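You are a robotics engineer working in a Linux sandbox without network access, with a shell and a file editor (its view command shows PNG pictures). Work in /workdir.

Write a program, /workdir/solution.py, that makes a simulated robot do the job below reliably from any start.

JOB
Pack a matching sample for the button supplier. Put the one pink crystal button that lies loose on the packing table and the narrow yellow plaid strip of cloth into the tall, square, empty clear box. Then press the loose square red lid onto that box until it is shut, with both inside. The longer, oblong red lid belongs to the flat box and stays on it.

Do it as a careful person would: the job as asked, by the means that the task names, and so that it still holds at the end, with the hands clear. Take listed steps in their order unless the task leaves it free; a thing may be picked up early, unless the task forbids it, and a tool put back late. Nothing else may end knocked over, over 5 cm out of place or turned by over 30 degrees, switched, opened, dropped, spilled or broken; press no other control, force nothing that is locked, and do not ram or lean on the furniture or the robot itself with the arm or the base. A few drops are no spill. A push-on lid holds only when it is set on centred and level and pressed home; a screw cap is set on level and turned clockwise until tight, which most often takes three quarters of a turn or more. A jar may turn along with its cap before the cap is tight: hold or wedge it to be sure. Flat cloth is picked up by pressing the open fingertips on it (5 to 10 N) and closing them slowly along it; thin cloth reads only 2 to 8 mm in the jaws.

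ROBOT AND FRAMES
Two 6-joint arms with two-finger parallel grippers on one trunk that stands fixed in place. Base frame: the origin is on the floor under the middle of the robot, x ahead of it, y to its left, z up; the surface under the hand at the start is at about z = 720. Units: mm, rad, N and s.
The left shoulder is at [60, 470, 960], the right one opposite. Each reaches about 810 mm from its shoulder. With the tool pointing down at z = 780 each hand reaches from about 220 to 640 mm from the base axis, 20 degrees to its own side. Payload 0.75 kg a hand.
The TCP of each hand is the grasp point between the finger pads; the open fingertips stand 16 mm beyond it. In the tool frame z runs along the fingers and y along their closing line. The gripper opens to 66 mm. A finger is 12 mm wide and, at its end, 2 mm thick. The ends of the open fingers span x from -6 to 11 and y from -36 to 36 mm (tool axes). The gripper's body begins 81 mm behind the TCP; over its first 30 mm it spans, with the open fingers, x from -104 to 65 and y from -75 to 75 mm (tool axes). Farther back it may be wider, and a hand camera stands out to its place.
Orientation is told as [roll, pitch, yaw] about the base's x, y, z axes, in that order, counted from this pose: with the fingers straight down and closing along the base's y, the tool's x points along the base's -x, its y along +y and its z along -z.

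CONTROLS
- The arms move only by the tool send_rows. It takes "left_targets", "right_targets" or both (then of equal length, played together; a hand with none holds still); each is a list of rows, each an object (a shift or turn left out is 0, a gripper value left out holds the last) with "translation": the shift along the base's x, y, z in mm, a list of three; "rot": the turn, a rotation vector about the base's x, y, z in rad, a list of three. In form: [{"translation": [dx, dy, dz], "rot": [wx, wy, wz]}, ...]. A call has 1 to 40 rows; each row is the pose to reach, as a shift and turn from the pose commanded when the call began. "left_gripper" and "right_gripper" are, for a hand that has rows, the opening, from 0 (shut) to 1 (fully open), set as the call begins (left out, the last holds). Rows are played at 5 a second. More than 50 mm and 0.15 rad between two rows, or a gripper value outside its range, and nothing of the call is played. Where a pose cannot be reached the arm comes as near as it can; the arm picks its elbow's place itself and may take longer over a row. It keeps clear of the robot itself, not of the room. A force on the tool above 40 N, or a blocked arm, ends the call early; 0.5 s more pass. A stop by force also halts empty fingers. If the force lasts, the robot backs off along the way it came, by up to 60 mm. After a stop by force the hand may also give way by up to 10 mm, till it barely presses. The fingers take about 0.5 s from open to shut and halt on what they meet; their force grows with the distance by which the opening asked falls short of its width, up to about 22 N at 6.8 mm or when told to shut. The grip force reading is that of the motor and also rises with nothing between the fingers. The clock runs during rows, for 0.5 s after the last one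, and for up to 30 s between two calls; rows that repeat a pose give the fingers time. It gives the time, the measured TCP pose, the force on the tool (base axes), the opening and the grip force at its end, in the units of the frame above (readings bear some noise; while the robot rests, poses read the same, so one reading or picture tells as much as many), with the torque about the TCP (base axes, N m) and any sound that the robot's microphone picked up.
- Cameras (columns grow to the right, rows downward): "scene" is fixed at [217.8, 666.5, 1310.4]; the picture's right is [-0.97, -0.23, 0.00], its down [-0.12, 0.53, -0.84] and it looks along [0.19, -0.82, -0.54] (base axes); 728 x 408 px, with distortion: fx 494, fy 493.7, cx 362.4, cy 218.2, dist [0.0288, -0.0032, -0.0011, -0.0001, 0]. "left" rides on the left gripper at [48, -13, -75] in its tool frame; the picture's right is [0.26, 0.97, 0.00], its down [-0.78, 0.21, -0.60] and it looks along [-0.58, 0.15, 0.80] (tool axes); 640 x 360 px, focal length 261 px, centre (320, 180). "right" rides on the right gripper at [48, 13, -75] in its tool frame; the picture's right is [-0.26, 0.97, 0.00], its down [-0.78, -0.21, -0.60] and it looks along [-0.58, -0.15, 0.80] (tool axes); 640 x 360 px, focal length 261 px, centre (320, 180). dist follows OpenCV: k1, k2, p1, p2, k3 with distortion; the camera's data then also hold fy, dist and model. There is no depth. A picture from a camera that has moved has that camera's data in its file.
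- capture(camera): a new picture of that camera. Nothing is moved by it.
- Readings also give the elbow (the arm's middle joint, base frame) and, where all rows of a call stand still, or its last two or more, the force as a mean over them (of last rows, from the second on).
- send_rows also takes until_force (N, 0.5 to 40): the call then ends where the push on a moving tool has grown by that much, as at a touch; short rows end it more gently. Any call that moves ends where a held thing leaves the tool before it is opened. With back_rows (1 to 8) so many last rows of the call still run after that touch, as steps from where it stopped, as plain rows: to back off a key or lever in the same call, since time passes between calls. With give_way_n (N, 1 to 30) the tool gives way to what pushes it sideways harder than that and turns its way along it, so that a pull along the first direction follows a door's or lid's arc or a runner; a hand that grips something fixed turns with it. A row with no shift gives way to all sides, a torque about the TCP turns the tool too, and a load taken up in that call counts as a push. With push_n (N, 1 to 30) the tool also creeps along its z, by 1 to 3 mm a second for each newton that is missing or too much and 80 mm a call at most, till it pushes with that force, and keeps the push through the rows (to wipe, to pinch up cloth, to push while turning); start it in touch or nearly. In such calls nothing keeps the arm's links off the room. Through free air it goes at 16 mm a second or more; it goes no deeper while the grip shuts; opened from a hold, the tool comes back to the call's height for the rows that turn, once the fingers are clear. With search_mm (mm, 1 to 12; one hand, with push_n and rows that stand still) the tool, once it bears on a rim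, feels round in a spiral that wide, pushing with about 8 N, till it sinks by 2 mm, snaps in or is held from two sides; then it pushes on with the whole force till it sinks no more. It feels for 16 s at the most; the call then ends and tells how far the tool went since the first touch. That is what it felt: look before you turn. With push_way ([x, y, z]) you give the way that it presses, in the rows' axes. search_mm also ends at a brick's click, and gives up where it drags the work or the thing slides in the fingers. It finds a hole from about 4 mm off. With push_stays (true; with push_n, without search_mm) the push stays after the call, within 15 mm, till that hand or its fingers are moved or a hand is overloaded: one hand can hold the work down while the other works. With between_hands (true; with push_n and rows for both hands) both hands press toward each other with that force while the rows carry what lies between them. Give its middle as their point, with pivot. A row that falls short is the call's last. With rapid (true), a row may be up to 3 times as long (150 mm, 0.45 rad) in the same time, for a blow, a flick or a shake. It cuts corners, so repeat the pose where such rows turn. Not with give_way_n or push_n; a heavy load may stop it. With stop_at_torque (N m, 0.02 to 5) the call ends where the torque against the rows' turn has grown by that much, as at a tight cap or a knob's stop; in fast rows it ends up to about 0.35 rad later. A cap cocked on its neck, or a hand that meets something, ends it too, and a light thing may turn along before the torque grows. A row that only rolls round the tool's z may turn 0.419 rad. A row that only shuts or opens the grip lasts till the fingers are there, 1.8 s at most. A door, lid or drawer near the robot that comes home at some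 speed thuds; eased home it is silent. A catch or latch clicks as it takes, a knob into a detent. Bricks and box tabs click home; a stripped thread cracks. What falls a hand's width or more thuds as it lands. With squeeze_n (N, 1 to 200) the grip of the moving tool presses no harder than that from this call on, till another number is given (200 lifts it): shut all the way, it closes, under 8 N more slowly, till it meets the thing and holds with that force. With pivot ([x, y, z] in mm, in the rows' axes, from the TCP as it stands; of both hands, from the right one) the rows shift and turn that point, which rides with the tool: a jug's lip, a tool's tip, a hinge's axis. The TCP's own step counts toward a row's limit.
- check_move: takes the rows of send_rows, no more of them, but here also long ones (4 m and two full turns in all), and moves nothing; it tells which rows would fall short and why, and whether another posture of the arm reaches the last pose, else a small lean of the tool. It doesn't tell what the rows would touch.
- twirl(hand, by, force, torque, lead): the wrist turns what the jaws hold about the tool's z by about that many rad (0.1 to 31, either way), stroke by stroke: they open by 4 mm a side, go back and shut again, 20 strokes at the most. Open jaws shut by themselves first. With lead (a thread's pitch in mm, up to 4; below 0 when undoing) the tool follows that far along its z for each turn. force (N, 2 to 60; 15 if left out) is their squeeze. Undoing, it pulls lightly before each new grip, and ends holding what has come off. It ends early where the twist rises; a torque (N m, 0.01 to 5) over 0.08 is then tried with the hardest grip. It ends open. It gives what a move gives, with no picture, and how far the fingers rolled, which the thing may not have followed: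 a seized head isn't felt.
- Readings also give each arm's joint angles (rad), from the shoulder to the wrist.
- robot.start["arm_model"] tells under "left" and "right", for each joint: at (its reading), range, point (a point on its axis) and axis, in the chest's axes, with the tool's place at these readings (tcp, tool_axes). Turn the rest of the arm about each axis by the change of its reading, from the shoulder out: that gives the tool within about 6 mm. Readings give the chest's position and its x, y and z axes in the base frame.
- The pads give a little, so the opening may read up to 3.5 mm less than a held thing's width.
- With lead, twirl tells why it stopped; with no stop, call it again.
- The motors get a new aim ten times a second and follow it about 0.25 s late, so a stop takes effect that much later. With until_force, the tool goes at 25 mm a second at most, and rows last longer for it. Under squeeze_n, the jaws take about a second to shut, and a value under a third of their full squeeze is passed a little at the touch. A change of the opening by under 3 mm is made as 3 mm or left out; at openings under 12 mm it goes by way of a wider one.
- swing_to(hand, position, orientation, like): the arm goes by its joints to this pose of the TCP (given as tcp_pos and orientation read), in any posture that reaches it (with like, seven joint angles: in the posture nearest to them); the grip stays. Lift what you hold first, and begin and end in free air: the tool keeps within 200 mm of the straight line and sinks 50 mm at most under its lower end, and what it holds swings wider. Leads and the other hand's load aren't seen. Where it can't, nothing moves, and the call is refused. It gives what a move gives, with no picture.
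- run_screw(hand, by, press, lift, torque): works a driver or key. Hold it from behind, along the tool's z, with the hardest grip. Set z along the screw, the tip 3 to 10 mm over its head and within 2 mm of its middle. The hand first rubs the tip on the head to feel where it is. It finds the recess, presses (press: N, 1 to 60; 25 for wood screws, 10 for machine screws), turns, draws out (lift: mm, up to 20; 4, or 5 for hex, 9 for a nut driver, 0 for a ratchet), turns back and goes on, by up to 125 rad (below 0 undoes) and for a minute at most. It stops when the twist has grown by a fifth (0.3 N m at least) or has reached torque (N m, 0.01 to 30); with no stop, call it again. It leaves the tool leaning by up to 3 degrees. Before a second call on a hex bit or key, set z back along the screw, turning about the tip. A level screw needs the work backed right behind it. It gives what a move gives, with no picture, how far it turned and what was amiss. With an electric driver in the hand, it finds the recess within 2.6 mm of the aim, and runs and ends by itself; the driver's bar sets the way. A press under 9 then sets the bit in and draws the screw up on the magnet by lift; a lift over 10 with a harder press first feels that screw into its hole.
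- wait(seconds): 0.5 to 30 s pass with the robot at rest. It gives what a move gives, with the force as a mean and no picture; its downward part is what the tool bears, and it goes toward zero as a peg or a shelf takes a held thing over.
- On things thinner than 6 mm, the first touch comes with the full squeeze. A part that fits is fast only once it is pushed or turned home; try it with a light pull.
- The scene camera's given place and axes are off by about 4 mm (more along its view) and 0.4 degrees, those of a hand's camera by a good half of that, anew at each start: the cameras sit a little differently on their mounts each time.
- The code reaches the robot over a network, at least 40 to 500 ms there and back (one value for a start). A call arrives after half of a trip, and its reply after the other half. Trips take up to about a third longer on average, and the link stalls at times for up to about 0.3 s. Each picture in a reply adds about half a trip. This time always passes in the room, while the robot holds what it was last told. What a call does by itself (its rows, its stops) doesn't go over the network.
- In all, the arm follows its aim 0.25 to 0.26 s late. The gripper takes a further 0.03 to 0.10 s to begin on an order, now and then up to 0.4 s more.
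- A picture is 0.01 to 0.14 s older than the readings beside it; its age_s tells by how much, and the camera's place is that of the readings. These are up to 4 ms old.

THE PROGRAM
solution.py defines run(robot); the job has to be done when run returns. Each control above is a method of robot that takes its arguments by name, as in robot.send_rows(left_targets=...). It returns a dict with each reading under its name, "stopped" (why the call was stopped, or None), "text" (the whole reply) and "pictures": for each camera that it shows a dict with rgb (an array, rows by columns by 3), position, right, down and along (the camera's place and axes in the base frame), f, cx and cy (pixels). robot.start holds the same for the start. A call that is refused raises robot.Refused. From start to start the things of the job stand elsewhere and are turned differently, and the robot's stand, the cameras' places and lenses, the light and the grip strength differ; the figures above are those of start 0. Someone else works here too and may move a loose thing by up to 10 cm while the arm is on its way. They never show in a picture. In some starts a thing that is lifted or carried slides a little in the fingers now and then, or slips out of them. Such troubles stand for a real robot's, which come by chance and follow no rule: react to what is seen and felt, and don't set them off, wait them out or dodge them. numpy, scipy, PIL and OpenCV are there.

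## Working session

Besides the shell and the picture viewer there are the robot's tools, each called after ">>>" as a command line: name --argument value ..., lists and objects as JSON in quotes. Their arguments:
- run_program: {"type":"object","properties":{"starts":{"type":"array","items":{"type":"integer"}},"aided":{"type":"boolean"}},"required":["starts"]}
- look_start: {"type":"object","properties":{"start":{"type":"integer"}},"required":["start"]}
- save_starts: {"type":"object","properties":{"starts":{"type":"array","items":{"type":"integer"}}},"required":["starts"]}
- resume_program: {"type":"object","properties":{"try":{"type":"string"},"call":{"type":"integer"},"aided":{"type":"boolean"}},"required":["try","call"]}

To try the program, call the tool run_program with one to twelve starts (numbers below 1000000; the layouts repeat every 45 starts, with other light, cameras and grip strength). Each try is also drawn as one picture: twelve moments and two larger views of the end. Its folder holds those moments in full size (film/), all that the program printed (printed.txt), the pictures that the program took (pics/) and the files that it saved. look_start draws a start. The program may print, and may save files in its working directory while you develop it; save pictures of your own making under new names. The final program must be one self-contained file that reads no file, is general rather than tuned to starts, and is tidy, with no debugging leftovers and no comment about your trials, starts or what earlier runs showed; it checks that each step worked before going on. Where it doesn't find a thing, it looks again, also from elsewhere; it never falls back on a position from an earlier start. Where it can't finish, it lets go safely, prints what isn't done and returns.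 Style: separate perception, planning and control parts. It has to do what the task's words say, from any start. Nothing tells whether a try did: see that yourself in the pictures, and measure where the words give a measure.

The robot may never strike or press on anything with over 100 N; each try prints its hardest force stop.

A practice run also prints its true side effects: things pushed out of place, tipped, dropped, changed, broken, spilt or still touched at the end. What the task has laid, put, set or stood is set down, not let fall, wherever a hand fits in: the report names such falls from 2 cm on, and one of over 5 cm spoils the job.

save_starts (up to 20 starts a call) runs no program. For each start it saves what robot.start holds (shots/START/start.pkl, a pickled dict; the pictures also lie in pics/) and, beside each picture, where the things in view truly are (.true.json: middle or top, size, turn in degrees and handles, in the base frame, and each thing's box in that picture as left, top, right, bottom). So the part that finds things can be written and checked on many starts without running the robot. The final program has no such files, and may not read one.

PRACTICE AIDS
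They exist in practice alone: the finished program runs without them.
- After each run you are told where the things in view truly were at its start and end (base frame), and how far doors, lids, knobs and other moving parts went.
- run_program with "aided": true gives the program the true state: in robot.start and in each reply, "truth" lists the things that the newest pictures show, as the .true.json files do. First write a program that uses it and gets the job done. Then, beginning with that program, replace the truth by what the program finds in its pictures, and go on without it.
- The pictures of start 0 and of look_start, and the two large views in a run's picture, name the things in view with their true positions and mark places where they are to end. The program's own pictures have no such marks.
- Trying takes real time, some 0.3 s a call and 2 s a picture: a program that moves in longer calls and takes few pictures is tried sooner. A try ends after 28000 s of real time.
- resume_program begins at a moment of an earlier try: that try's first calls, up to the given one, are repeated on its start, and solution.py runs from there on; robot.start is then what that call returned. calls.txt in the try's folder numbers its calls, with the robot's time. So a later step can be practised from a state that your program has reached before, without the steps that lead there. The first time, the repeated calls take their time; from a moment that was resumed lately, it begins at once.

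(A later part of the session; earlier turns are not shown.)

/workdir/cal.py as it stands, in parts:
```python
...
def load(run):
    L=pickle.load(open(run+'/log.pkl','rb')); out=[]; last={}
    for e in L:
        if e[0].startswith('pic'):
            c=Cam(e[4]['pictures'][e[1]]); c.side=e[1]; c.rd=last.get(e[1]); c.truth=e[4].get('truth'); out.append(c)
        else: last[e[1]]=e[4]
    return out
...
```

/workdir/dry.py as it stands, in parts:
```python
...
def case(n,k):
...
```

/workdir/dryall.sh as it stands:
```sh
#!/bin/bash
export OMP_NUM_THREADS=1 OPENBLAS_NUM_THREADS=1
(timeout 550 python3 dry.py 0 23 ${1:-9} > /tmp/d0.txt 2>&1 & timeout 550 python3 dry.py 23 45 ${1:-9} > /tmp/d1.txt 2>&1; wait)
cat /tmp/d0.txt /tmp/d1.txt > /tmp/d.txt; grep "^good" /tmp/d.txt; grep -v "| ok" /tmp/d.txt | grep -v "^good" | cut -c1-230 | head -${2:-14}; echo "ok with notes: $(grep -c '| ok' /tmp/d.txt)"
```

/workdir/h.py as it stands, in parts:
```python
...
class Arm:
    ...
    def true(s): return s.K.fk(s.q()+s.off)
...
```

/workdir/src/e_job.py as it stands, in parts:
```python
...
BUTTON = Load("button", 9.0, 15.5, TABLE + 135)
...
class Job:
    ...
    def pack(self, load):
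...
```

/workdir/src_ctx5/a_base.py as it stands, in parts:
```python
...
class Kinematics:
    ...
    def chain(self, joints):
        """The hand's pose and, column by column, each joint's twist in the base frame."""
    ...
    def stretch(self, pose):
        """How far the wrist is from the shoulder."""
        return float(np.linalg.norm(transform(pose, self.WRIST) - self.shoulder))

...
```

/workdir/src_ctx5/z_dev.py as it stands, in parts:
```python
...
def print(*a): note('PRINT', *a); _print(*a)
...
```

```bash
cd /workdir && sed -n 261,700p src/e_job.py
```

```text
        before = self.world.pose(name)
        self.travel(side, backed_off(grasp, 45), opening=33)
        picture, seen = self.observe(side)
        if name not in seen and not self.world.glimpsed(picture, name):
            self.locate(name, self.eye_for_box(side) if name == "box" else side)
            if flat_distance(before, self.world.pose(name)) > 6:
                raise Mishap(f"the {name} is no longer where it was")
            self.make_way(side)
            self.travel(side, backed_off(grasp, 45), opening=33)

    # ---- sliding the box

    def around_box(self):
        return self.planner.obstacles("oblong lid") if self.shut else self.planner.obstacles("oblong lid", "lid")

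    def slide_box(self, route):
        """Slides the box by its wall or its lid's rim as far along a route as one grip can; False if none can."""
        def height(lean):
            return LID_SEAT - 1 + LID_RECESS + 5 * abs(np.sin(lean)) if self.shut else BOX_HEIGHT - 13 + 6 * lean ** 2

        side, grip, route = self.planner.slide_grip(route, height, 33, self.around_box())
        if side is None:
            return False
        arm, box = self.arms[side], self.locate_box(side)
        if flat_distance(box, route[0]) > 10 or abs(wrap(yaw_of(box) - yaw_of(route[0]))) > 0.15:
            raise Mishap("the box is no longer where it was")
        self.make_way(side)
        self.hover(side, box @ grip, self.box_mark())
        box = self.box_pose()
        self.expect_box(box)
        arm.approach(box @ grip, (28, 9) if self.shut else (28, 9, 0))
        if self.shut:
            arm.touch_down(box @ grip, 3)
        least, most = (LID.least, LID.most) if self.shut else (2, 10)
        if not least < arm.pinch() < most:
            raise Mishap("the fingers missed the box's edge")
        try:
            arm.move(*(shift(z=2) @ pose @ grip for pose in route[1:]), pace=13, touching=True)
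            arm.move(shift(z=TABLE + grip[2, 3] - 1 - arm.pose()[2, 3]) @ arm.aimed_pose(), pace=4, touching=True)
        finally:
            slid = arm.pose() @ invert(grip)
            self.expect_box(upright(*slid[:2, 3], TABLE, yaw_of(slid)))
        arm.grip(28)
        arm.withdraw()
        self.locate_box(side)
        return True

    def position_box(self, side, limit, needed):
        """Slides the box, if need be, into a shoulder's range and clear of some points; False if it cannot."""
        def margin(spots):
            gaps = outline_distance(box_prism(turn(z=yaw_of(box))), needed - spots[:, None]).min(axis=1, initial=99)
            return np.min([gaps - 4, limit - self.chains[side].range_to(spots), spots[:, 0] - 265], axis=0)

        def cost(spots):
            total = np.linalg.norm(spots - box[:3, 3] * [1, 1, 0], axis=1) + 5 * np.maximum(305 - spots[:, 0], 0)
            for hand, handy in (("left", PACKING_RANGE), ("right", LID_RANGE)):
                total += 4 * np.maximum(self.chains[hand].range_to(spots) - handy + 12, 0)
            return np.where(margin(spots) > 10, total, np.inf)

        for _ in range(TRIES):
            box = self.box_pose()
            if margin(box[None, :3, 3])[0] > 0:
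                return True
            route = self.planner.box_route(box, cost, self.around_box(), self.loose_points())
            if route is None or not self.slide_box(route):
                break
        return False

    def restore_box(self):
        """Slides the box back to where it stood at first."""
        def cost(spots):
            return 10 * np.linalg.norm(spots[:, :2] - home[:2, 3], axis=1)

        home = self.box_home
        if home is None:
            return
        self.locate_box()
        for tolerance in (22, 30, 38, 42, 45):
            box = self.box_pose()
            twist = wrap(yaw_of(home) - yaw_of(box))
            if flat_distance(box, home) < tolerance and abs(twist) < 18 * DEGREE:
                return
            route = self.planner.box_route(box, cost, self.around_box(), [])
            if route is not None:
                self.slide_box([pose @ turn(z=twist * k / (len(route) - 1)) for k, pose in enumerate(route)])
        raise Trouble("the box is not back in its place")

    # ---- packing

    def check_hold(self):
        side, load = self.held
        if not load.least < self.arms[side].opening() < load.most:
            raise Mishap(f"the {load.name} is not in the fingers")

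    def plan_pick(self, name):
        if name == "button":
            strip = None if "strip" in self.packed else self.loose["strip"]
            return self.planner.button_grasp(self.loose["button"], strip, 32)
        return self.planner.strip_grasp(self.loose["strip"], 30)

    def check_grasp(self, side, load, grasp):
        """Looks from just above a grasp; returns the grasp, corrected if need be."""
        picture, _ = self.observe(side)
        camera = self.world.camera(picture)
        if load is BUTTON:
            expected = self.loose["button"]
            button = find_button(picture, camera, expected)
            if button is None or np.linalg.norm(button - expected) > 12:
                raise Mishap("the button is no longer where it was")
            return shift(*(button - expected)) @ grasp
        line = transform(invert(camera) @ grasp, [[(0, y, 0) for y in np.linspace(-10, 10, 9)]])
        if sample(picture.is_plain, picture.project(line)).mean() > 0.3:
            raise Mishap("the strip is no longer where it was")
        return grasp

    def pick(self, load, box_range):
        """Picks the button or the strip up; False if the box cannot first be brought into range and out of the way."""
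        name = load.name
        side, grasp = self.plan_pick(name)
        if side is None:
            raise Trouble(f"the {name} is out of reach")
        if not self.position_box(side, box_range, room_needed(grasp, 32)):
            return False
        arm = self.arms[side]
        self.make_way(side)
        self.travel(side, backed_off(grasp, 45), opening=32 if load is BUTTON else 30)
        grasp = self.check_grasp(side, load, grasp)
        arm.approach(grasp, (24, 10))
        if not arm.touch_down(grasp, 3 if load is BUTTON else 7):
            raise Mishap("the fingers did not meet the table")
        for opening in (20, 0) if load is BUTTON else (22, 14, 0):
            arm.grip(opening)
        self.held = side, load
        self.check_hold()
        arm.withdraw(35)
        self.check_hold()
        return True

    def free_box(self):
        """Lays aside the loose thing that is most in the way of the hemmed-in box."""
        loads = [load for load in (BUTTON, STRIP) if load.name not in self.packed]
        for load in sorted(loads, key=lambda load: self.planner.off_the_way(self.points_of(load.name))):
            self.seek(load.name)
            if self.pick(load, np.inf):
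                return self.set_down()
        raise Trouble("the box could not be brought into reach")

    def deposit(self):
        """Carries the held thing over the box, lowers it to the floor and lets go."""
        side, load = self.held
        arm, watcher = self.arms[side], other_side(side)
        box = self.watch_box(watcher)
        for _ in range(TRIES):
            inside = self.planner.release_pose(side, box, arm.pose(), 14 if load is BUTTON else 21)
            if inside is None:
                self.set_down()
                raise Mishap("the box is out of this hand's reach")
            above = self.planner.eased(side, placed_at(inside, [*inside[:2, 3], load.carry_height]))
            self.travel(side, above, load.carry_height, pace=22)
            self.check_hold()
            if not self.sees_box(watcher):
                raise Mishap("the box is no longer where it was")
            if flat_distance(box, self.box_pose()) < 4:
                break
            box = self.box_pose()
        else:
            raise Mishap("the box does not stand still")
        self.expect_box(box)
        arm.move(self.planner.eased(side, placed_at(inside, [*inside[:2, 3], TABLE + BOX_HEIGHT + 8])), pace=12)
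        arm.approach(inside, (50, 14, 0))
        arm.grip(26 if load is BUTTON else 34)
        self.held, self.loose[load.name] = None, box[:3, 3] if load is BUTTON else Strip(box[:3, 3], NO_POINTS, None)
        arm.move(backed_off(inside, 75), self.planner.eased(side, placed_at(inside, [*inside[:2, 3], TRAVEL_HEIGHT])), pace=12)
        self.watch_box(watcher)

    def pack(self, load):
        if self.held is None:
            self.seek(load.name)
            if not self.is_in_box(load.name) and not self.pick(load, PACKING_RANGE):
                self.free_box()
                raise Mishap("the box was hemmed in")
        if self.held is not None:
            self.deposit()
            self.seek(load.name)
        if not self.is_in_box(load.name):
            raise Mishap(f"the {load.name} does not lie in the box")
        self.packed.add(load.name)

    # ---- the lid

    def lid_side(self):
        middle = self.middle_of("lid") if self.world.knows("lid") else self.let_go_at.get("lid", np.zeros(3))
        return self.planner.nearer_side(middle - [0, 150, 0])

    def pick_lid(self):
        """Pinches the lid's edge; how thick that is tells which side of the lid is up."""
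        box = self.box_pose()
        if flat_distance(self.world.pose("lid"), box) > 100:
            self.position_box(self.lid_side(), LID_RANGE, NO_POINTS)
        if flat_distance(self.box_pose(), box) > 5:
            self.locate("lid", self.lid_side())
        side, grip = self.planner.lid_grip(self.world.pose("lid"), self.box_pose(), 33)
        if side is None:
            raise Trouble("the lid cannot be grasped where it lies")
        arm = self.arms[side]
        self.watch_box(other_side(side))
        self.hover(side, self.world.pose("lid") @ grip, "lid")
        lid = self.world.pose("lid")
        arm.approach(lid @ grip, (25, 9))
        arm.touch_down(lid @ grip, 3, 7, lid[:3, 2])
        self.held = side, LID if arm.pinch() > LID.least else UPTURNED_LID
        if self.held[1] is UPTURNED_LID:
            grip = placed_at(grip, [*grip[:2, 3] * LID_SKIRT / LID_RIM, grip[2, 3] - 6])
        self.world.put("lid", invert(grip), 3, 3, 3, 2, holder=side)
        self.world.loosen("oblong lid")
        self.check_hold()
        arm.move(shift(*lid[:3, 2] * 20) @ arm.pose(), pace=4)
        lowest = transform(arm.pose() @ self.world.pose("lid"), SHAPES["lid"].hull)[:, 2].min()
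        arm.move(self.planner.eased(side, shift(z=max(TABLE + BOX_HEIGHT + 20 - lowest, 0)) @ arm.pose()), pace=10)
        self.check_hold()

    def turn_lid_over(self):
        """Holds the upturned lid out to the other hand, which takes it by its rim."""
        giver = self.held[0]
        taker = other_side(giver)
        if tilt_of(self.world.pose("lid") @ DOWN) > 12 * DEGREE:
            self.set_down()
            raise Mishap("the upturned lid needs a square grip")
        self.make_way(giver)
        offering = self.planner.offering(giver)
        self.travel(giver, offering, offering[2, 3], pace=16)
        self.check_hold()
        upturned = self.world.pose("lid")
        lid = upturned @ turn(x=np.pi)
        grip = self.planner.taking_grip(lid)
        self.world.put("lid", lid, 6, 5, 5, 5, holder=giver)
        try:
            lid, seen = self.arms[giver].pose() @ lid, set()
            for distance in (330, 260):
                self.travel(taker, self.planner.aimed(taker, lid[:3, 3], distance, lid @ grip), pace=25, opening=66)
                seen |= self.observe(taker, unobstructed=True)[1]
                lid = self.arms[giver].pose() @ self.world.pose("lid")
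            if "lid" not in seen:
                raise Mishap("the lid cannot be seen in the fingers")
        finally:
            self.world.put("lid", self.world.pose("lid") @ turn(x=np.pi), 3, 3, 3, 3, holder=giver)
        self.arms[taker].move(backed_off(lid @ grip, 50), pace=20, opening=30)
        self.arms[taker].approach(lid @ grip, (25, 9, 4))
        self.arms[taker].move(backed_off(lid @ grip, -3), pace=4, touching=True)
        if not LID.least < self.arms[taker].pinch() < LID.most:
            raise Mishap("the other hand missed the lid's rim")
        self.held = taker, LID
        self.world.put("lid", invert(grip), 3, 3, 3, 3, holder=taker)
        self.arms[giver].grip(26)
        self.arms[giver].withdraw(90, pace=12)
        self.park(giver)
        self.travel(taker, hand_pose([330, 0.4 * self.chains[taker].shoulder[1], offering[2, 3]], 0.0), pace=16)
        self.check_hold()

    def measure_held_lid(self, side):
        """Measures the lid in the fingers, where it may have slid, and the box beneath it."""
        self.world.put("lid", self.world.pose("lid"), 4, 3, 4, 4, holder=side)
        self.observe(side)
        picture, seen = self.observe(other_side(side))
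        if "lid" not in seen:
            self.world.put("lid", self.world.pose("lid"), 10, 8, 10, 10, holder=side)
            if not self.world.track(picture, "lid"):
                raise Mishap("the lid cannot be seen in the fingers")
        if not self.shows_box(picture, seen):
            raise Mishap("the box is no longer where it was")
        return self.box_pose()

    def set_lid_on(self):
        side = self.held[0]
        arm = self.arms[side]
        box = self.watch_box(other_side(side))
        for attempt in range(TRIES):
            path = self.planner.lid_path(side, box, self.world.pose("lid"), arm.pose())
            if path is None:
                self.set_down()
                raise Mishap("the box is out of reach for the lid")
            if attempt and np.abs(step_between(arm.pose(), path[0]) / np.repeat([8, 0.08], 3)).max() < 1:
                break
            self.travel(side, path[0], LID.carry_height, pace=16)
            self.check_hold()
            box = self.measure_held_lid(side)
        else:
            raise Mishap("the lid does not come to rest over the box")
        arm.move(shift(z=10) @ path[1], pace=5)
        arm.move(path[1], pace=4)
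        self.check_hold()
        self.expect_box(box)
        arm.move(*path[2:], pace=3, touching=True)
        self.check_hold()
        lid = arm.pose() @ self.world.pose("lid")
        arm.grip(22)
        self.held = None
        self.expect_box(upright(*lid[:2, 3], TABLE, yaw_of(box)))
        self.world.put("lid", upright(*lid[:2, 3], TABLE + LID_SEAT, yaw_of(lid)), 6, 4, 4, 4)
        arm.withdraw(45, pace=6)
        self.observe(other_side(side))

    def lid_is_on(self):
        lid, box = self.world.pose("lid"), self.world.pose("box")
        level = tilt_of(lid) < 4 * DEGREE and abs(lid[2, 3] - TABLE - LID_SEAT) < 5
        centred = flat_distance(lid, box) < 6 and abs(wrap(yaw_of(lid) - yaw_of(box), np.pi / 2)) < 6 * DEGREE
        return level and (centred or "snap" in self.link.heard)

    def press_lid(self):
        """Presses on the lid's middle, harder step by step, until it snaps home."""
        middle = self.world.pose("lid")[:3, 3]
        side = self.lid_side()
        arm = self.arms[side]
        self.make_way(side)
        top = hand_pose([*middle[:2], TABLE + LID_SEAT + LID_RECESS], self.chains[side].bearing(middle))
        top = shift(z=-45) @ self.planner.eased(side, shift(z=45) @ top)
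        self.travel(side, shift(z=40) @ top, opening=0)
        arm.move(shift(z=10) @ top, pace=8)
        self.expect_box(self.box_pose())
        self.world.put("lid", self.world.pose("lid"), 5, 2, 1.5, 3)
        for depth in (10, 17, 24):
            arm.move(shift(z=-depth) @ top, pace=4, touching=True)
            if "snap" in self.link.heard:
                break
        arm.move(shift(z=40) @ top, pace=8)

    def close_box(self):
        if self.held is None:
            self.locate("lid", self.lid_side())
        if self.held is None and not self.lid_is_on():
            self.pick_lid()
        if self.held is not None and self.held[1] is UPTURNED_LID:
            self.turn_lid_over()
        if self.held is not None:
            self.link.heard = ""
            self.set_lid_on()
            self.locate("lid", self.lid_side())
        if not self.lid_is_on():
            raise Mishap("the lid does not sit on the box")
        self.press_lid()
        if "snap" not in self.link.heard:
            raise Mishap("the lid did not snap home")
        self.shut = True

    # ---- when a step fails

    def set_down(self):
        """Puts what is held on a bare spot of the table."""
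        side, load = self.held
        arm = self.arms[side]
        resting = self.world.pose("lid") @ shift(z=-9) if load.name == "lid" else DOWN @ shift(z=-3 if load is BUTTON else -15)
        self.make_way(side)
        pose = self.planner.free_spot(side, arm.pose(), resting, self.loose_points(but=load.name))
        if pose is None:
            raise Trouble(f"there is no room to put the {load.name} down")
        self.travel(side, backed_off(pose, 45), load.carry_height, pace=18)
        arm.approach(pose, (15, 0))
        self.release()

    def release(self):
        """Opens a hand whose load is down or gone, and notes roughly where that load is."""
        side, load = self.held
        arm, self.held = self.arms[side], None
        if load.name == "lid":
            self.let_go_at["lid"] = np.array([*(arm.pose() @ self.world.pose("lid"))[:2, 3], TABLE + 50])
            self.world.forget("lid")
            self.world.lid_may_lean = True
            self.world.loosen("oblong lid")
            self.expect_box(self.box_pose())
        else:
            below = np.array([*arm.pose()[:2, 3], TABLE])
            self.loose[load.name] = below if load is BUTTON else Strip(below, NO_POINTS, None)
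        arm.grip(26)

    def recover(self):
        """Frees hands that hold nothing of use and raises both above the things."""
        if self.held is not None and not self.held[1].least < self.arms[self.held[0]].opening() < self.held[1].most:
            self.release()
        for side, arm in self.arms.items():
            if arm.pose()[2, 3] < TRAVEL_HEIGHT - 10 or arm.pose()[2, 2] > -0.4:
                if not self.holding(side):
                    arm.grip(max(arm.opening(), 24))
                arm.withdraw(40)
                pose = arm.pose()
                arm.move(self.planner.eased(side, placed_at(pose, [*pose[:2, 3], max(pose[2, 3], TRAVEL_HEIGHT)])), pace=15)

    def let_go(self):
        """Leaves both hands empty and above the things."""
        self.recover()
        if self.held is not None:
            self.set_down()
            self.recover()

    def persist(self, step):
        for attempt in range(1, 2 * TRIES + 1):
            try:
                if attempt > 1:
                    self.recover()
                return step()
            except Mishap as mishap:
                if attempt == 2 * TRIES:
                    raise
                print(f"Trying again: {mishap}.")

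    def carry_out(self, *steps):
        """Does the steps in order, up to the first one that cannot be finished."""
        try:
            for step in steps:
                self.persist(step)
        except Trouble as trouble:
            self.troubles.append(str(trouble))

    def report(self):
        undone = [f"the {name} is not in the box" for name in self.loose if name not in self.packed]
        undone += ["the lid is not shut"] * (not self.shut) + self.troubles
        return f"Not done: {'; '.join(undone)}." if undone else "Done: the box is packed and shut."


def run(robot):
    job = Job(robot)
    job.carry_out(job.survey, partial(job.pack, BUTTON), partial(job.pack, STRIP), job.close_box)
    job.carry_out(job.let_go, job.restore_box)
    job.carry_out(job.let_go, job.park_both)
    print(job.report())
```

```bash
cd /workdir && time ./dryall.sh 5 20
```

```text
good 110 of 110
good 104 of 105
33.3 strip box [531.  50.] y71 btn [390.  89.] strip [463. 166.] obl [ 490. -120.] | x; the lid is not shut; the left hand cannot reach where it should go. | slides 0 sets 0 ['the left hand cannot reach where it should go.'] []
ok with notes: 6
real	5m38.712s
user	10m49.908s
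sys	0m8.680s
```

```bash
cd /workdir && grep "| ok" /tmp/d.txt | cut -c1-260; cat dry.py; python3 dry.py 33.3 v | tail -20 | cut -c1-250
```

```text
18.2 button box [429. -23.] y42 btn [220. -18.] strip [420. 196.] obl [ 440. -170.] | ok | slides 2 sets 1 ['the box was hemmed in.'] []
33.0 - box [531.  50.] y71 btn [390.  89.] strip [470. 246.] obl [ 490. -120.] | ok | slides 2 sets 1 ['the box was hemmed in.'] []
33.4 box box [592.  64.] y71 btn [390.  89.] strip [470. 246.] obl [ 490. -120.] | ok | slides 2 sets 1 ['the box was hemmed in.'] []
40.0 - box [518.  89.] y-82 btn [405.  64.] strip [470. 246.] obl [ 490. -120.] | ok | slides 2 sets 1 ['the box was hemmed in.'] []
40.1 box box [589. 121.] y-82 btn [405.  64.] strip [470. 246.] obl [ 490. -120.] | ok | slides 2 sets 1 ['the box was hemmed in.'] []
40.4 box box [546.   8.] y-82 btn [405.  64.] strip [470. 246.] obl [ 490. -120.] | ok | slides 2 sets 1 ['the box was hemmed in.'] []
# kinematic dry run of the job: python3 dry.py first last moves [v]
import sys,pickle,json,glob,time,traceback
exec(''.join(open(f'/workdir/src/{n}.py').read() for n in 'a_base b_see c_plan d_act e_job'.split()))
np.set_printoptions(suppress=True,precision=0,linewidth=200)
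V='v' in sys.argv
def layout(n):
    T={}
    for f in sorted(glob.glob(f'/workdir/shots/{n}/pics/*.true.json')):
        for t in json.load(open(f))['things']:
            k=t['name']
            if k=='lid' and t['size'][0]>150: k='oblong lid'
            if t['centre'][1]<345 or k=='plaid strip': T[k]=t
    return T
try: STRIP0=pickle.load(open('/workdir/strip0.pkl','rb'))
except Exception: STRIP0=None
def strip_at(c):
    m,p,d=STRIP0; off=np.array([c[0],c[1],0.])-[476,247,0]; return Strip(m+off,p+off,d)
class FakeLink:
    def __init__(s,start): s.heard=''; s.j={k:np.array(start[k+'_joint angles'])[Kinematics.JOINTS] for k in SIDES}; s.reading={k+'_opening':66. for k in SIDES}
    def joints(s): return dict(s.j)
    def dazzled(s,c): return False
class DryArm(Arm):
    width=0
    def _lead(s,j): return np.zeros(6)
    def _play(s,commands,opening):
        s.command=commands[-1]; s.link.j[s.side]=commands[-1]; s.job.rows+=len(commands)
        if opening is not None: s.link.reading[s.side+'_opening']=max(opening,s.width)
        fr=[f.name for f in traceback.extract_stack(limit=7)]
        if 'travel' in fr:
            for c in commands:
                cl=s.job.planner.clearance(s.chain.hand(c),s.opening(),s.job.planner.obstacles())
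                if cl<2: s.job.notes.add(f'clear {cl:.0f} in {fr[fr.index("travel")-1]}')
    def grip(s,opening):
        fr=[f.name for f in traceback.extract_stack(limit=6)]
        s.width=0 if opening>20 else (11 if s.job.shut else 6) if 'slide_box' in fr else s.job.width if 'pick' in fr else 11
        return super().grip(opening)
    def touch_down(s,goal,*a): s.move(goal); return True
class Dry(Job):
    def __init__(s,start,box,button,strip,lid,oblong):
        s.link=FakeLink(start); s.chains={k:Kinematics(start,k) for k in SIDES}; s.world=World(start,s.chains,s.link.joints()); s.planner=Planner(s.chains,s.world)
        s.arms={k:DryArm(k,s.link,s.chains[k],s.world) for k in SIDES}
        for a in s.arms.values(): a.job=s
        s.parked,s.calibrated=set(),set(SIDES); s.loose={'button':button,'strip':strip}; s.packed,s.shut=set(),False; s.held,s.let_go_at=None,{}
        s.box_home,s.troubles=box,[]; s.rows=0; s.width=0; s.notes=set(); s.slides=0; s.sets=0
        for n,p in (('box',box),('lid',lid),('oblong lid',oblong)): s.world.put(n,p,1,1,1,1)
    def observe(s,c,**k): return None,set(SHAPES)
    def shows_box(s,*a): return True
    def locate(s,name,side):
        if not s.world.knows(name): s.world.put(name,s.lid_down,1,1,1,1)
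        for _ in s.search(side,s.middle_of(name),lambda p:[]): break
    def overview(s): s.park_both()
    def seek(s,name): pass
    def is_in_box(s,name): return np.hypot(*(s.place_of(name)[:2]-s.box_pose()[:2,3]))<30
    def check_grasp(s,side,load,grasp): s.width=12 if load is BUTTON else 2; s.grasp=grasp; s.strip=s.loose['strip']; return grasp
    def measure_held_lid(s,side): return s.box_pose()
    def press_lid(s): super().press_lid(); s.link.heard='snap'
    def slide_box(s,route):
        r=super().slide_box(route); s.slides+=r
        if V: print('  slide',route[0][:2,3],route[-1][:2,3],'->',s.box_pose()[:2,3],r)
        return r
    def release(s):
        side,load=s.held; hand=s.arms[side].pose(); s.sets+=1
        if load.name=='lid': s.lid_down=hand@s.world.pose('lid')
        super().release()
        if load is STRIP:
            off=(hand[:3,3]-s.grasp[:3,3])*[1,1,0]; s.loose['strip']=Strip(s.strip.middle+off,s.strip.points+off,s.strip.depth)
        if V: print('  set down',load.name,hand[:3,3])
_print=print
def case(n,k):
    T=layout(n); start=pickle.load(open(f'/workdir/shots/{n}/start.pkl','rb')); rng=np.random.default_rng(100*n+k)
    if 'crystal button' not in T or 'tall lidded box' not in T: return None
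    o=T.get('oblong lid'); oc=np.array(o['centre'] if o else np.array(T['lid']['centre'])+[43,10,0])
    oblong=upright(oc[0],oc[1],779.5); lid=shift(oc[0]-43,oc[1]-10,791)@turn(y=-7*DEGREE)
    b=T['tall lidded box']; home=box=upright(*b['centre'][:2],TABLE,b['yaw']*DEGREE); button=np.array([*T['crystal button']['centre'][:2],722.6]); sc=np.array([oc[0]-14,oc[1]+367]); strip=strip_at(sc); what='-'
    for _ in range(500*(k>0)):
        a=rng.uniform(0,2*np.pi); d=rng.uniform(50,100)*np.array([np.cos(a),np.sin(a),0]); what=['box','box','button','strip'][k%4]
        B=shift(*d)@home if what=='box' else home; U=button+d*(what=='button'); S=strip_at(sc+d[:2]*(what=='strip'))
        rim=transform(B,rounded_ring(60,60,26,0)); P=[Prism(oblong,86,50,29,0),Prism(upright(*lid[:3,3]),63,63,28,0),Prism(shift(oc[0]+150,oc[1]-160),85,85,10,0),Prism(shift(oc[0]+144,oc[1]+357),50,42,10,0)]
        pts=np.vstack([U,S.points])
        if min(outline_distance(p,np.vstack([rim,pts])).min() for p in P)>8 and outline_distance(box_prism(B),pts).min()>12 and np.linalg.norm(S.points-U,axis=1).min()>15 and min(rim[:,0].min(),pts[:,0].min())>195 and B[0,3]<640:
            box,button,strip=B,U,S; break
    J=Dry(start,box,button,strip,lid,oblong); J.box_home=home; return J,f'{n}.{k} {what} box {box[:2,3]} y{yaw_of(box)/DEGREE:.0f} btn {button[:2]} strip {strip.middle[:2]} obl {oc[:2]}'
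if __name__=='__main__':
  cases=[tuple(map(int,a.split('.'))) for a in sys.argv[1:] if '.' in a] or [(n,k) for n in range(int(sys.argv[1]),int(sys.argv[2])) for k in range(int(sys.argv[3]))]
  good=tot=0
  for n,k in cases:
    c=case(n,k)
    if c is None: continue
    J,desc=c; msgs=[]; print=lambda *a:(V and _print(*a),msgs.append(a[0][14:]) if str(a[0]).startswith('Trying') else 0); t=time.time()
    try:
        J.carry_out(partial(J.pack,BUTTON),partial(J.pack,STRIP),J.close_box); J.carry_out(J.let_go,J.restore_box); J.carry_out(J.let_go,J.park_both); rep=J.report()
    except Exception: rep=traceback.format_exc()[-500:]
    ok=rep.startswith('Done'); good+=ok; tot+=1
    if not ok or msgs or J.notes or J.slides>4 or V: _print(desc,'|','ok' if ok else rep[-70:],'| slides',J.slides,'sets',J.sets,sorted(set(msgs)),sorted(J.notes)[:2],flush=True)
  _print('good',good,'of',tot)
Trying again: the left hand cannot reach where it should go.
Trying again: the left hand cannot reach where it should go.
Trying again: the left hand cannot reach where it should go.
Trying again: the left hand cannot reach where it should go.
Trying again: the left hand cannot reach where it should go.
Trying again: the left hand cannot reach where it should go.
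Trying again: the left hand cannot reach where it should go.
Trying again: the left hand cannot reach where it should go.
Trying again: the left hand cannot reach where it should go.
33.3 strip box [531.  50.] y71 btn [390.  89.] strip [463. 166.] obl [ 490. -120.] | x; the lid is not shut; the left hand cannot reach where it should go. | slides 0 sets 0 ['the left hand cannot reach where it should go.'] []
good 0 of 1
```

```bash
cd /workdir && cat > /tmp/q.py <<'E'
import sys; sys.argv=['x']
exec(open('/workdir/dry.py').read().split("if __name__")[0])
J,desc=case(33,3); print(desc)
try:
    J.pack(BUTTON)
except Exception:
    traceback.print_exc(limit=-6)
    import sys
    tb=sys.exc_info()[2]
    while tb.tb_next: tb=tb.tb_next
    L=tb.tb_frame.f_locals; print(L['goal'][:3,3], np.round(L['goal'][:3,2],2)*100, L['end'], L['self'].chain.stretch(L['goal']))
E
python3 /tmp/q.py 2>&1 | tail -22 | cut -c1-200
```

```text
Traceback (most recent call last):
  File "<string>", line 1659, in pick
  File "<string>", line 1602, in position_box
  File "<string>", line 58, in slide_box
  File "<string>", line 1575, in slide_box
  File "<string>", line 1228, in move
  File "<string>", line 1194, in _leg
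OutOfReach: the left hand cannot reach where it should go
33.3 strip box [531.  50.] y71 btn [390.  89.] strip [463. 166.] obl [ 490. -120.]
[612. 251. 803.] [ 29. -10. -95.] [ 0.  1.  1. -0.  1. -3.] 524.6985057231071
```

>>> look_start --start 33

```text
time_s: 0.0
left_tcp_pos: [366.8, 201.0, 1027.0]
left_orientation: [0.007, 0.007, -0.002]
left_force: [0.1, 0.2, 0.3]
left_moment: [0.03, 0.05, -0.01]
left_opening: 66.1
left_finger_force: 0.0
left_joint angles: [0.721, 0.175, 0.0, 1.457, 0.0, 1.522, 0.717]
left_elbow: [143.0, 397.0, 1244.9]
right_tcp_pos: [331.9, -123.3, 1040.1]
right_orientation: [-0.01, 0.007, 0.0]
right_force: [-0.4, 0.3, 0.6]
right_moment: [-0.05, 0.04, 0.01]
right_opening: 66.1
right_finger_force: 0.0
right_joint angles: [0.906, 0.293, 0.0, 1.246, 0.0, 1.618, 0.904]
right_elbow: [149.1, -357.0, 1229.8]
chest position: [-0.2, -0.1, 960.1]
chest axes: [[1.0, -0.0002, 0.0], [0.0002, 1.0, 0.0], [0.0, 0.0, 1.0]]
pictures: runs/034_start33/pics/000_scene.png, runs/034_start33/pics/000_right.png, runs/034_start33/pics/000_left.png
```

```bash
cd /workdir && python3 - <<'E'
import json,glob
for n in (0,33,40):
    T={}
    for f in sorted(glob.glob(f'shots/{n}/pics/*.true.json')):
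        for t in json.load(open(f))['things']:
            T[(t['name'],round(t['centre'][0]/5),round(t['centre'][1]/5))]=t
    print(n)
    for k,t in T.items(): print('  ',t['name'],[round(x) for x in t['centre']],[round(x) for x in t['size']],round(t.get('yaw',0)))
E
```

```text
0
   crystal button [258, 178, 723] [14, 14, 5] 93
   tall lidded box [517, 62, 766] [117, 117, 93] 139Traceback (most recent call last):
  File "<stdin>", line 8, in <module>
KeyError: 'size'
```

View /workdir/runs/034_start33/pics/000_scene.png

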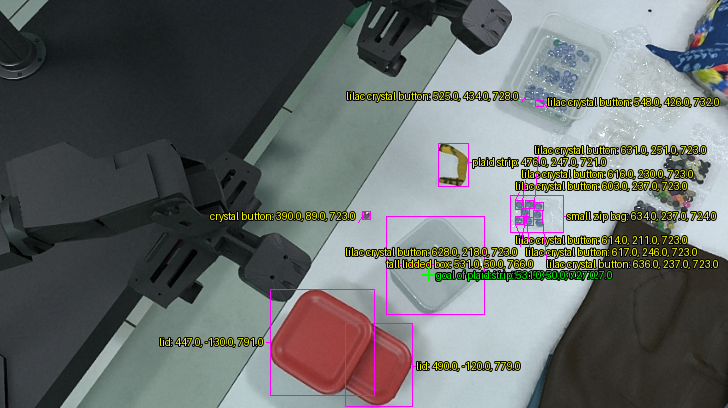

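```bash
cd /workdir && python3 - <<'E'
import json,glob
for n in (0,33,40):
    T={}
    for f in sorted(glob.glob(f'shots/{n}/pics/*.true.json')):
        for t in json.load(open(f))['things']:
            T[(t['name'],round(t['centre'][0]/5),round(t['centre'][1]/5))]=t
    print(n)
    for k,t in T.items(): print('  ',t['name'],[round(x) for x in t['centre']],[round(x) for x in t.get('size',[])],round(t.get('yaw',0)))
E
```

```text
0
   crystal button [258, 178, 723] [14, 14, 5] 93
   tall lidded box [517, 62, 766] [117, 117, 93] 139
   plaid strip [476, 247, 721] [] 0
   lid [447, -130, 791] [125, 125, 17] -90
   lid [490, -120, 779] [170, 98, 17] 0
   flat button box [490, -120, 750] [162, 90, 61] 0
   square tub [640, -280, 754] [183, 195, 68] -90
33
   crystal button [390, 89, 723] [14, 14, 5] 54
   tall lidded box [531, 50, 766] [117, 117, 93] 71
   plaid strip [476, 247, 721] [] 0
   lid [447, -130, 791] [125, 125, 17] -90
   lid [490, -120, 779] [170, 98, 17] 0
   flat button box [490, -120, 750] [162, 90, 61] 0
   lilac crystal button [603, 237, 723] [14, 14, 5] -6
   lilac crystal button [614, 211, 723] [14, 14, 5] 26
   lilac crystal button [616, 230, 723] [14, 14, 5] 4
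   lilac crystal button [617, 246, 723] [14, 14, 5] -76
   lilac crystal button [628, 218, 723] [14, 14, 5] 86
   small zip bag [634, 237, 724] [] 0
   lilac crystal button [631, 251, 723] [14, 14, 5] -36
   lilac crystal button [636, 237, 723] [14, 14, 5] -86
   lilac crystal button [525, 434, 728] [14, 14, 5] 84
   lilac crystal button [548, 426, 732] [14, 14, 5] -13
40
   crystal button [405, 64, 723] [14, 14, 5] -1
   tall lidded box [518, 89, 766] [117, 117, 93] -82
   plaid strip [476, 247, 721] [] 0
   lid [447, -130, 791] [125, 125, 17] -90
   lid [490, -120, 779] [170, 98, 17] 0
   flat button box [490, -120, 750] [162, 90, 61] 0
```

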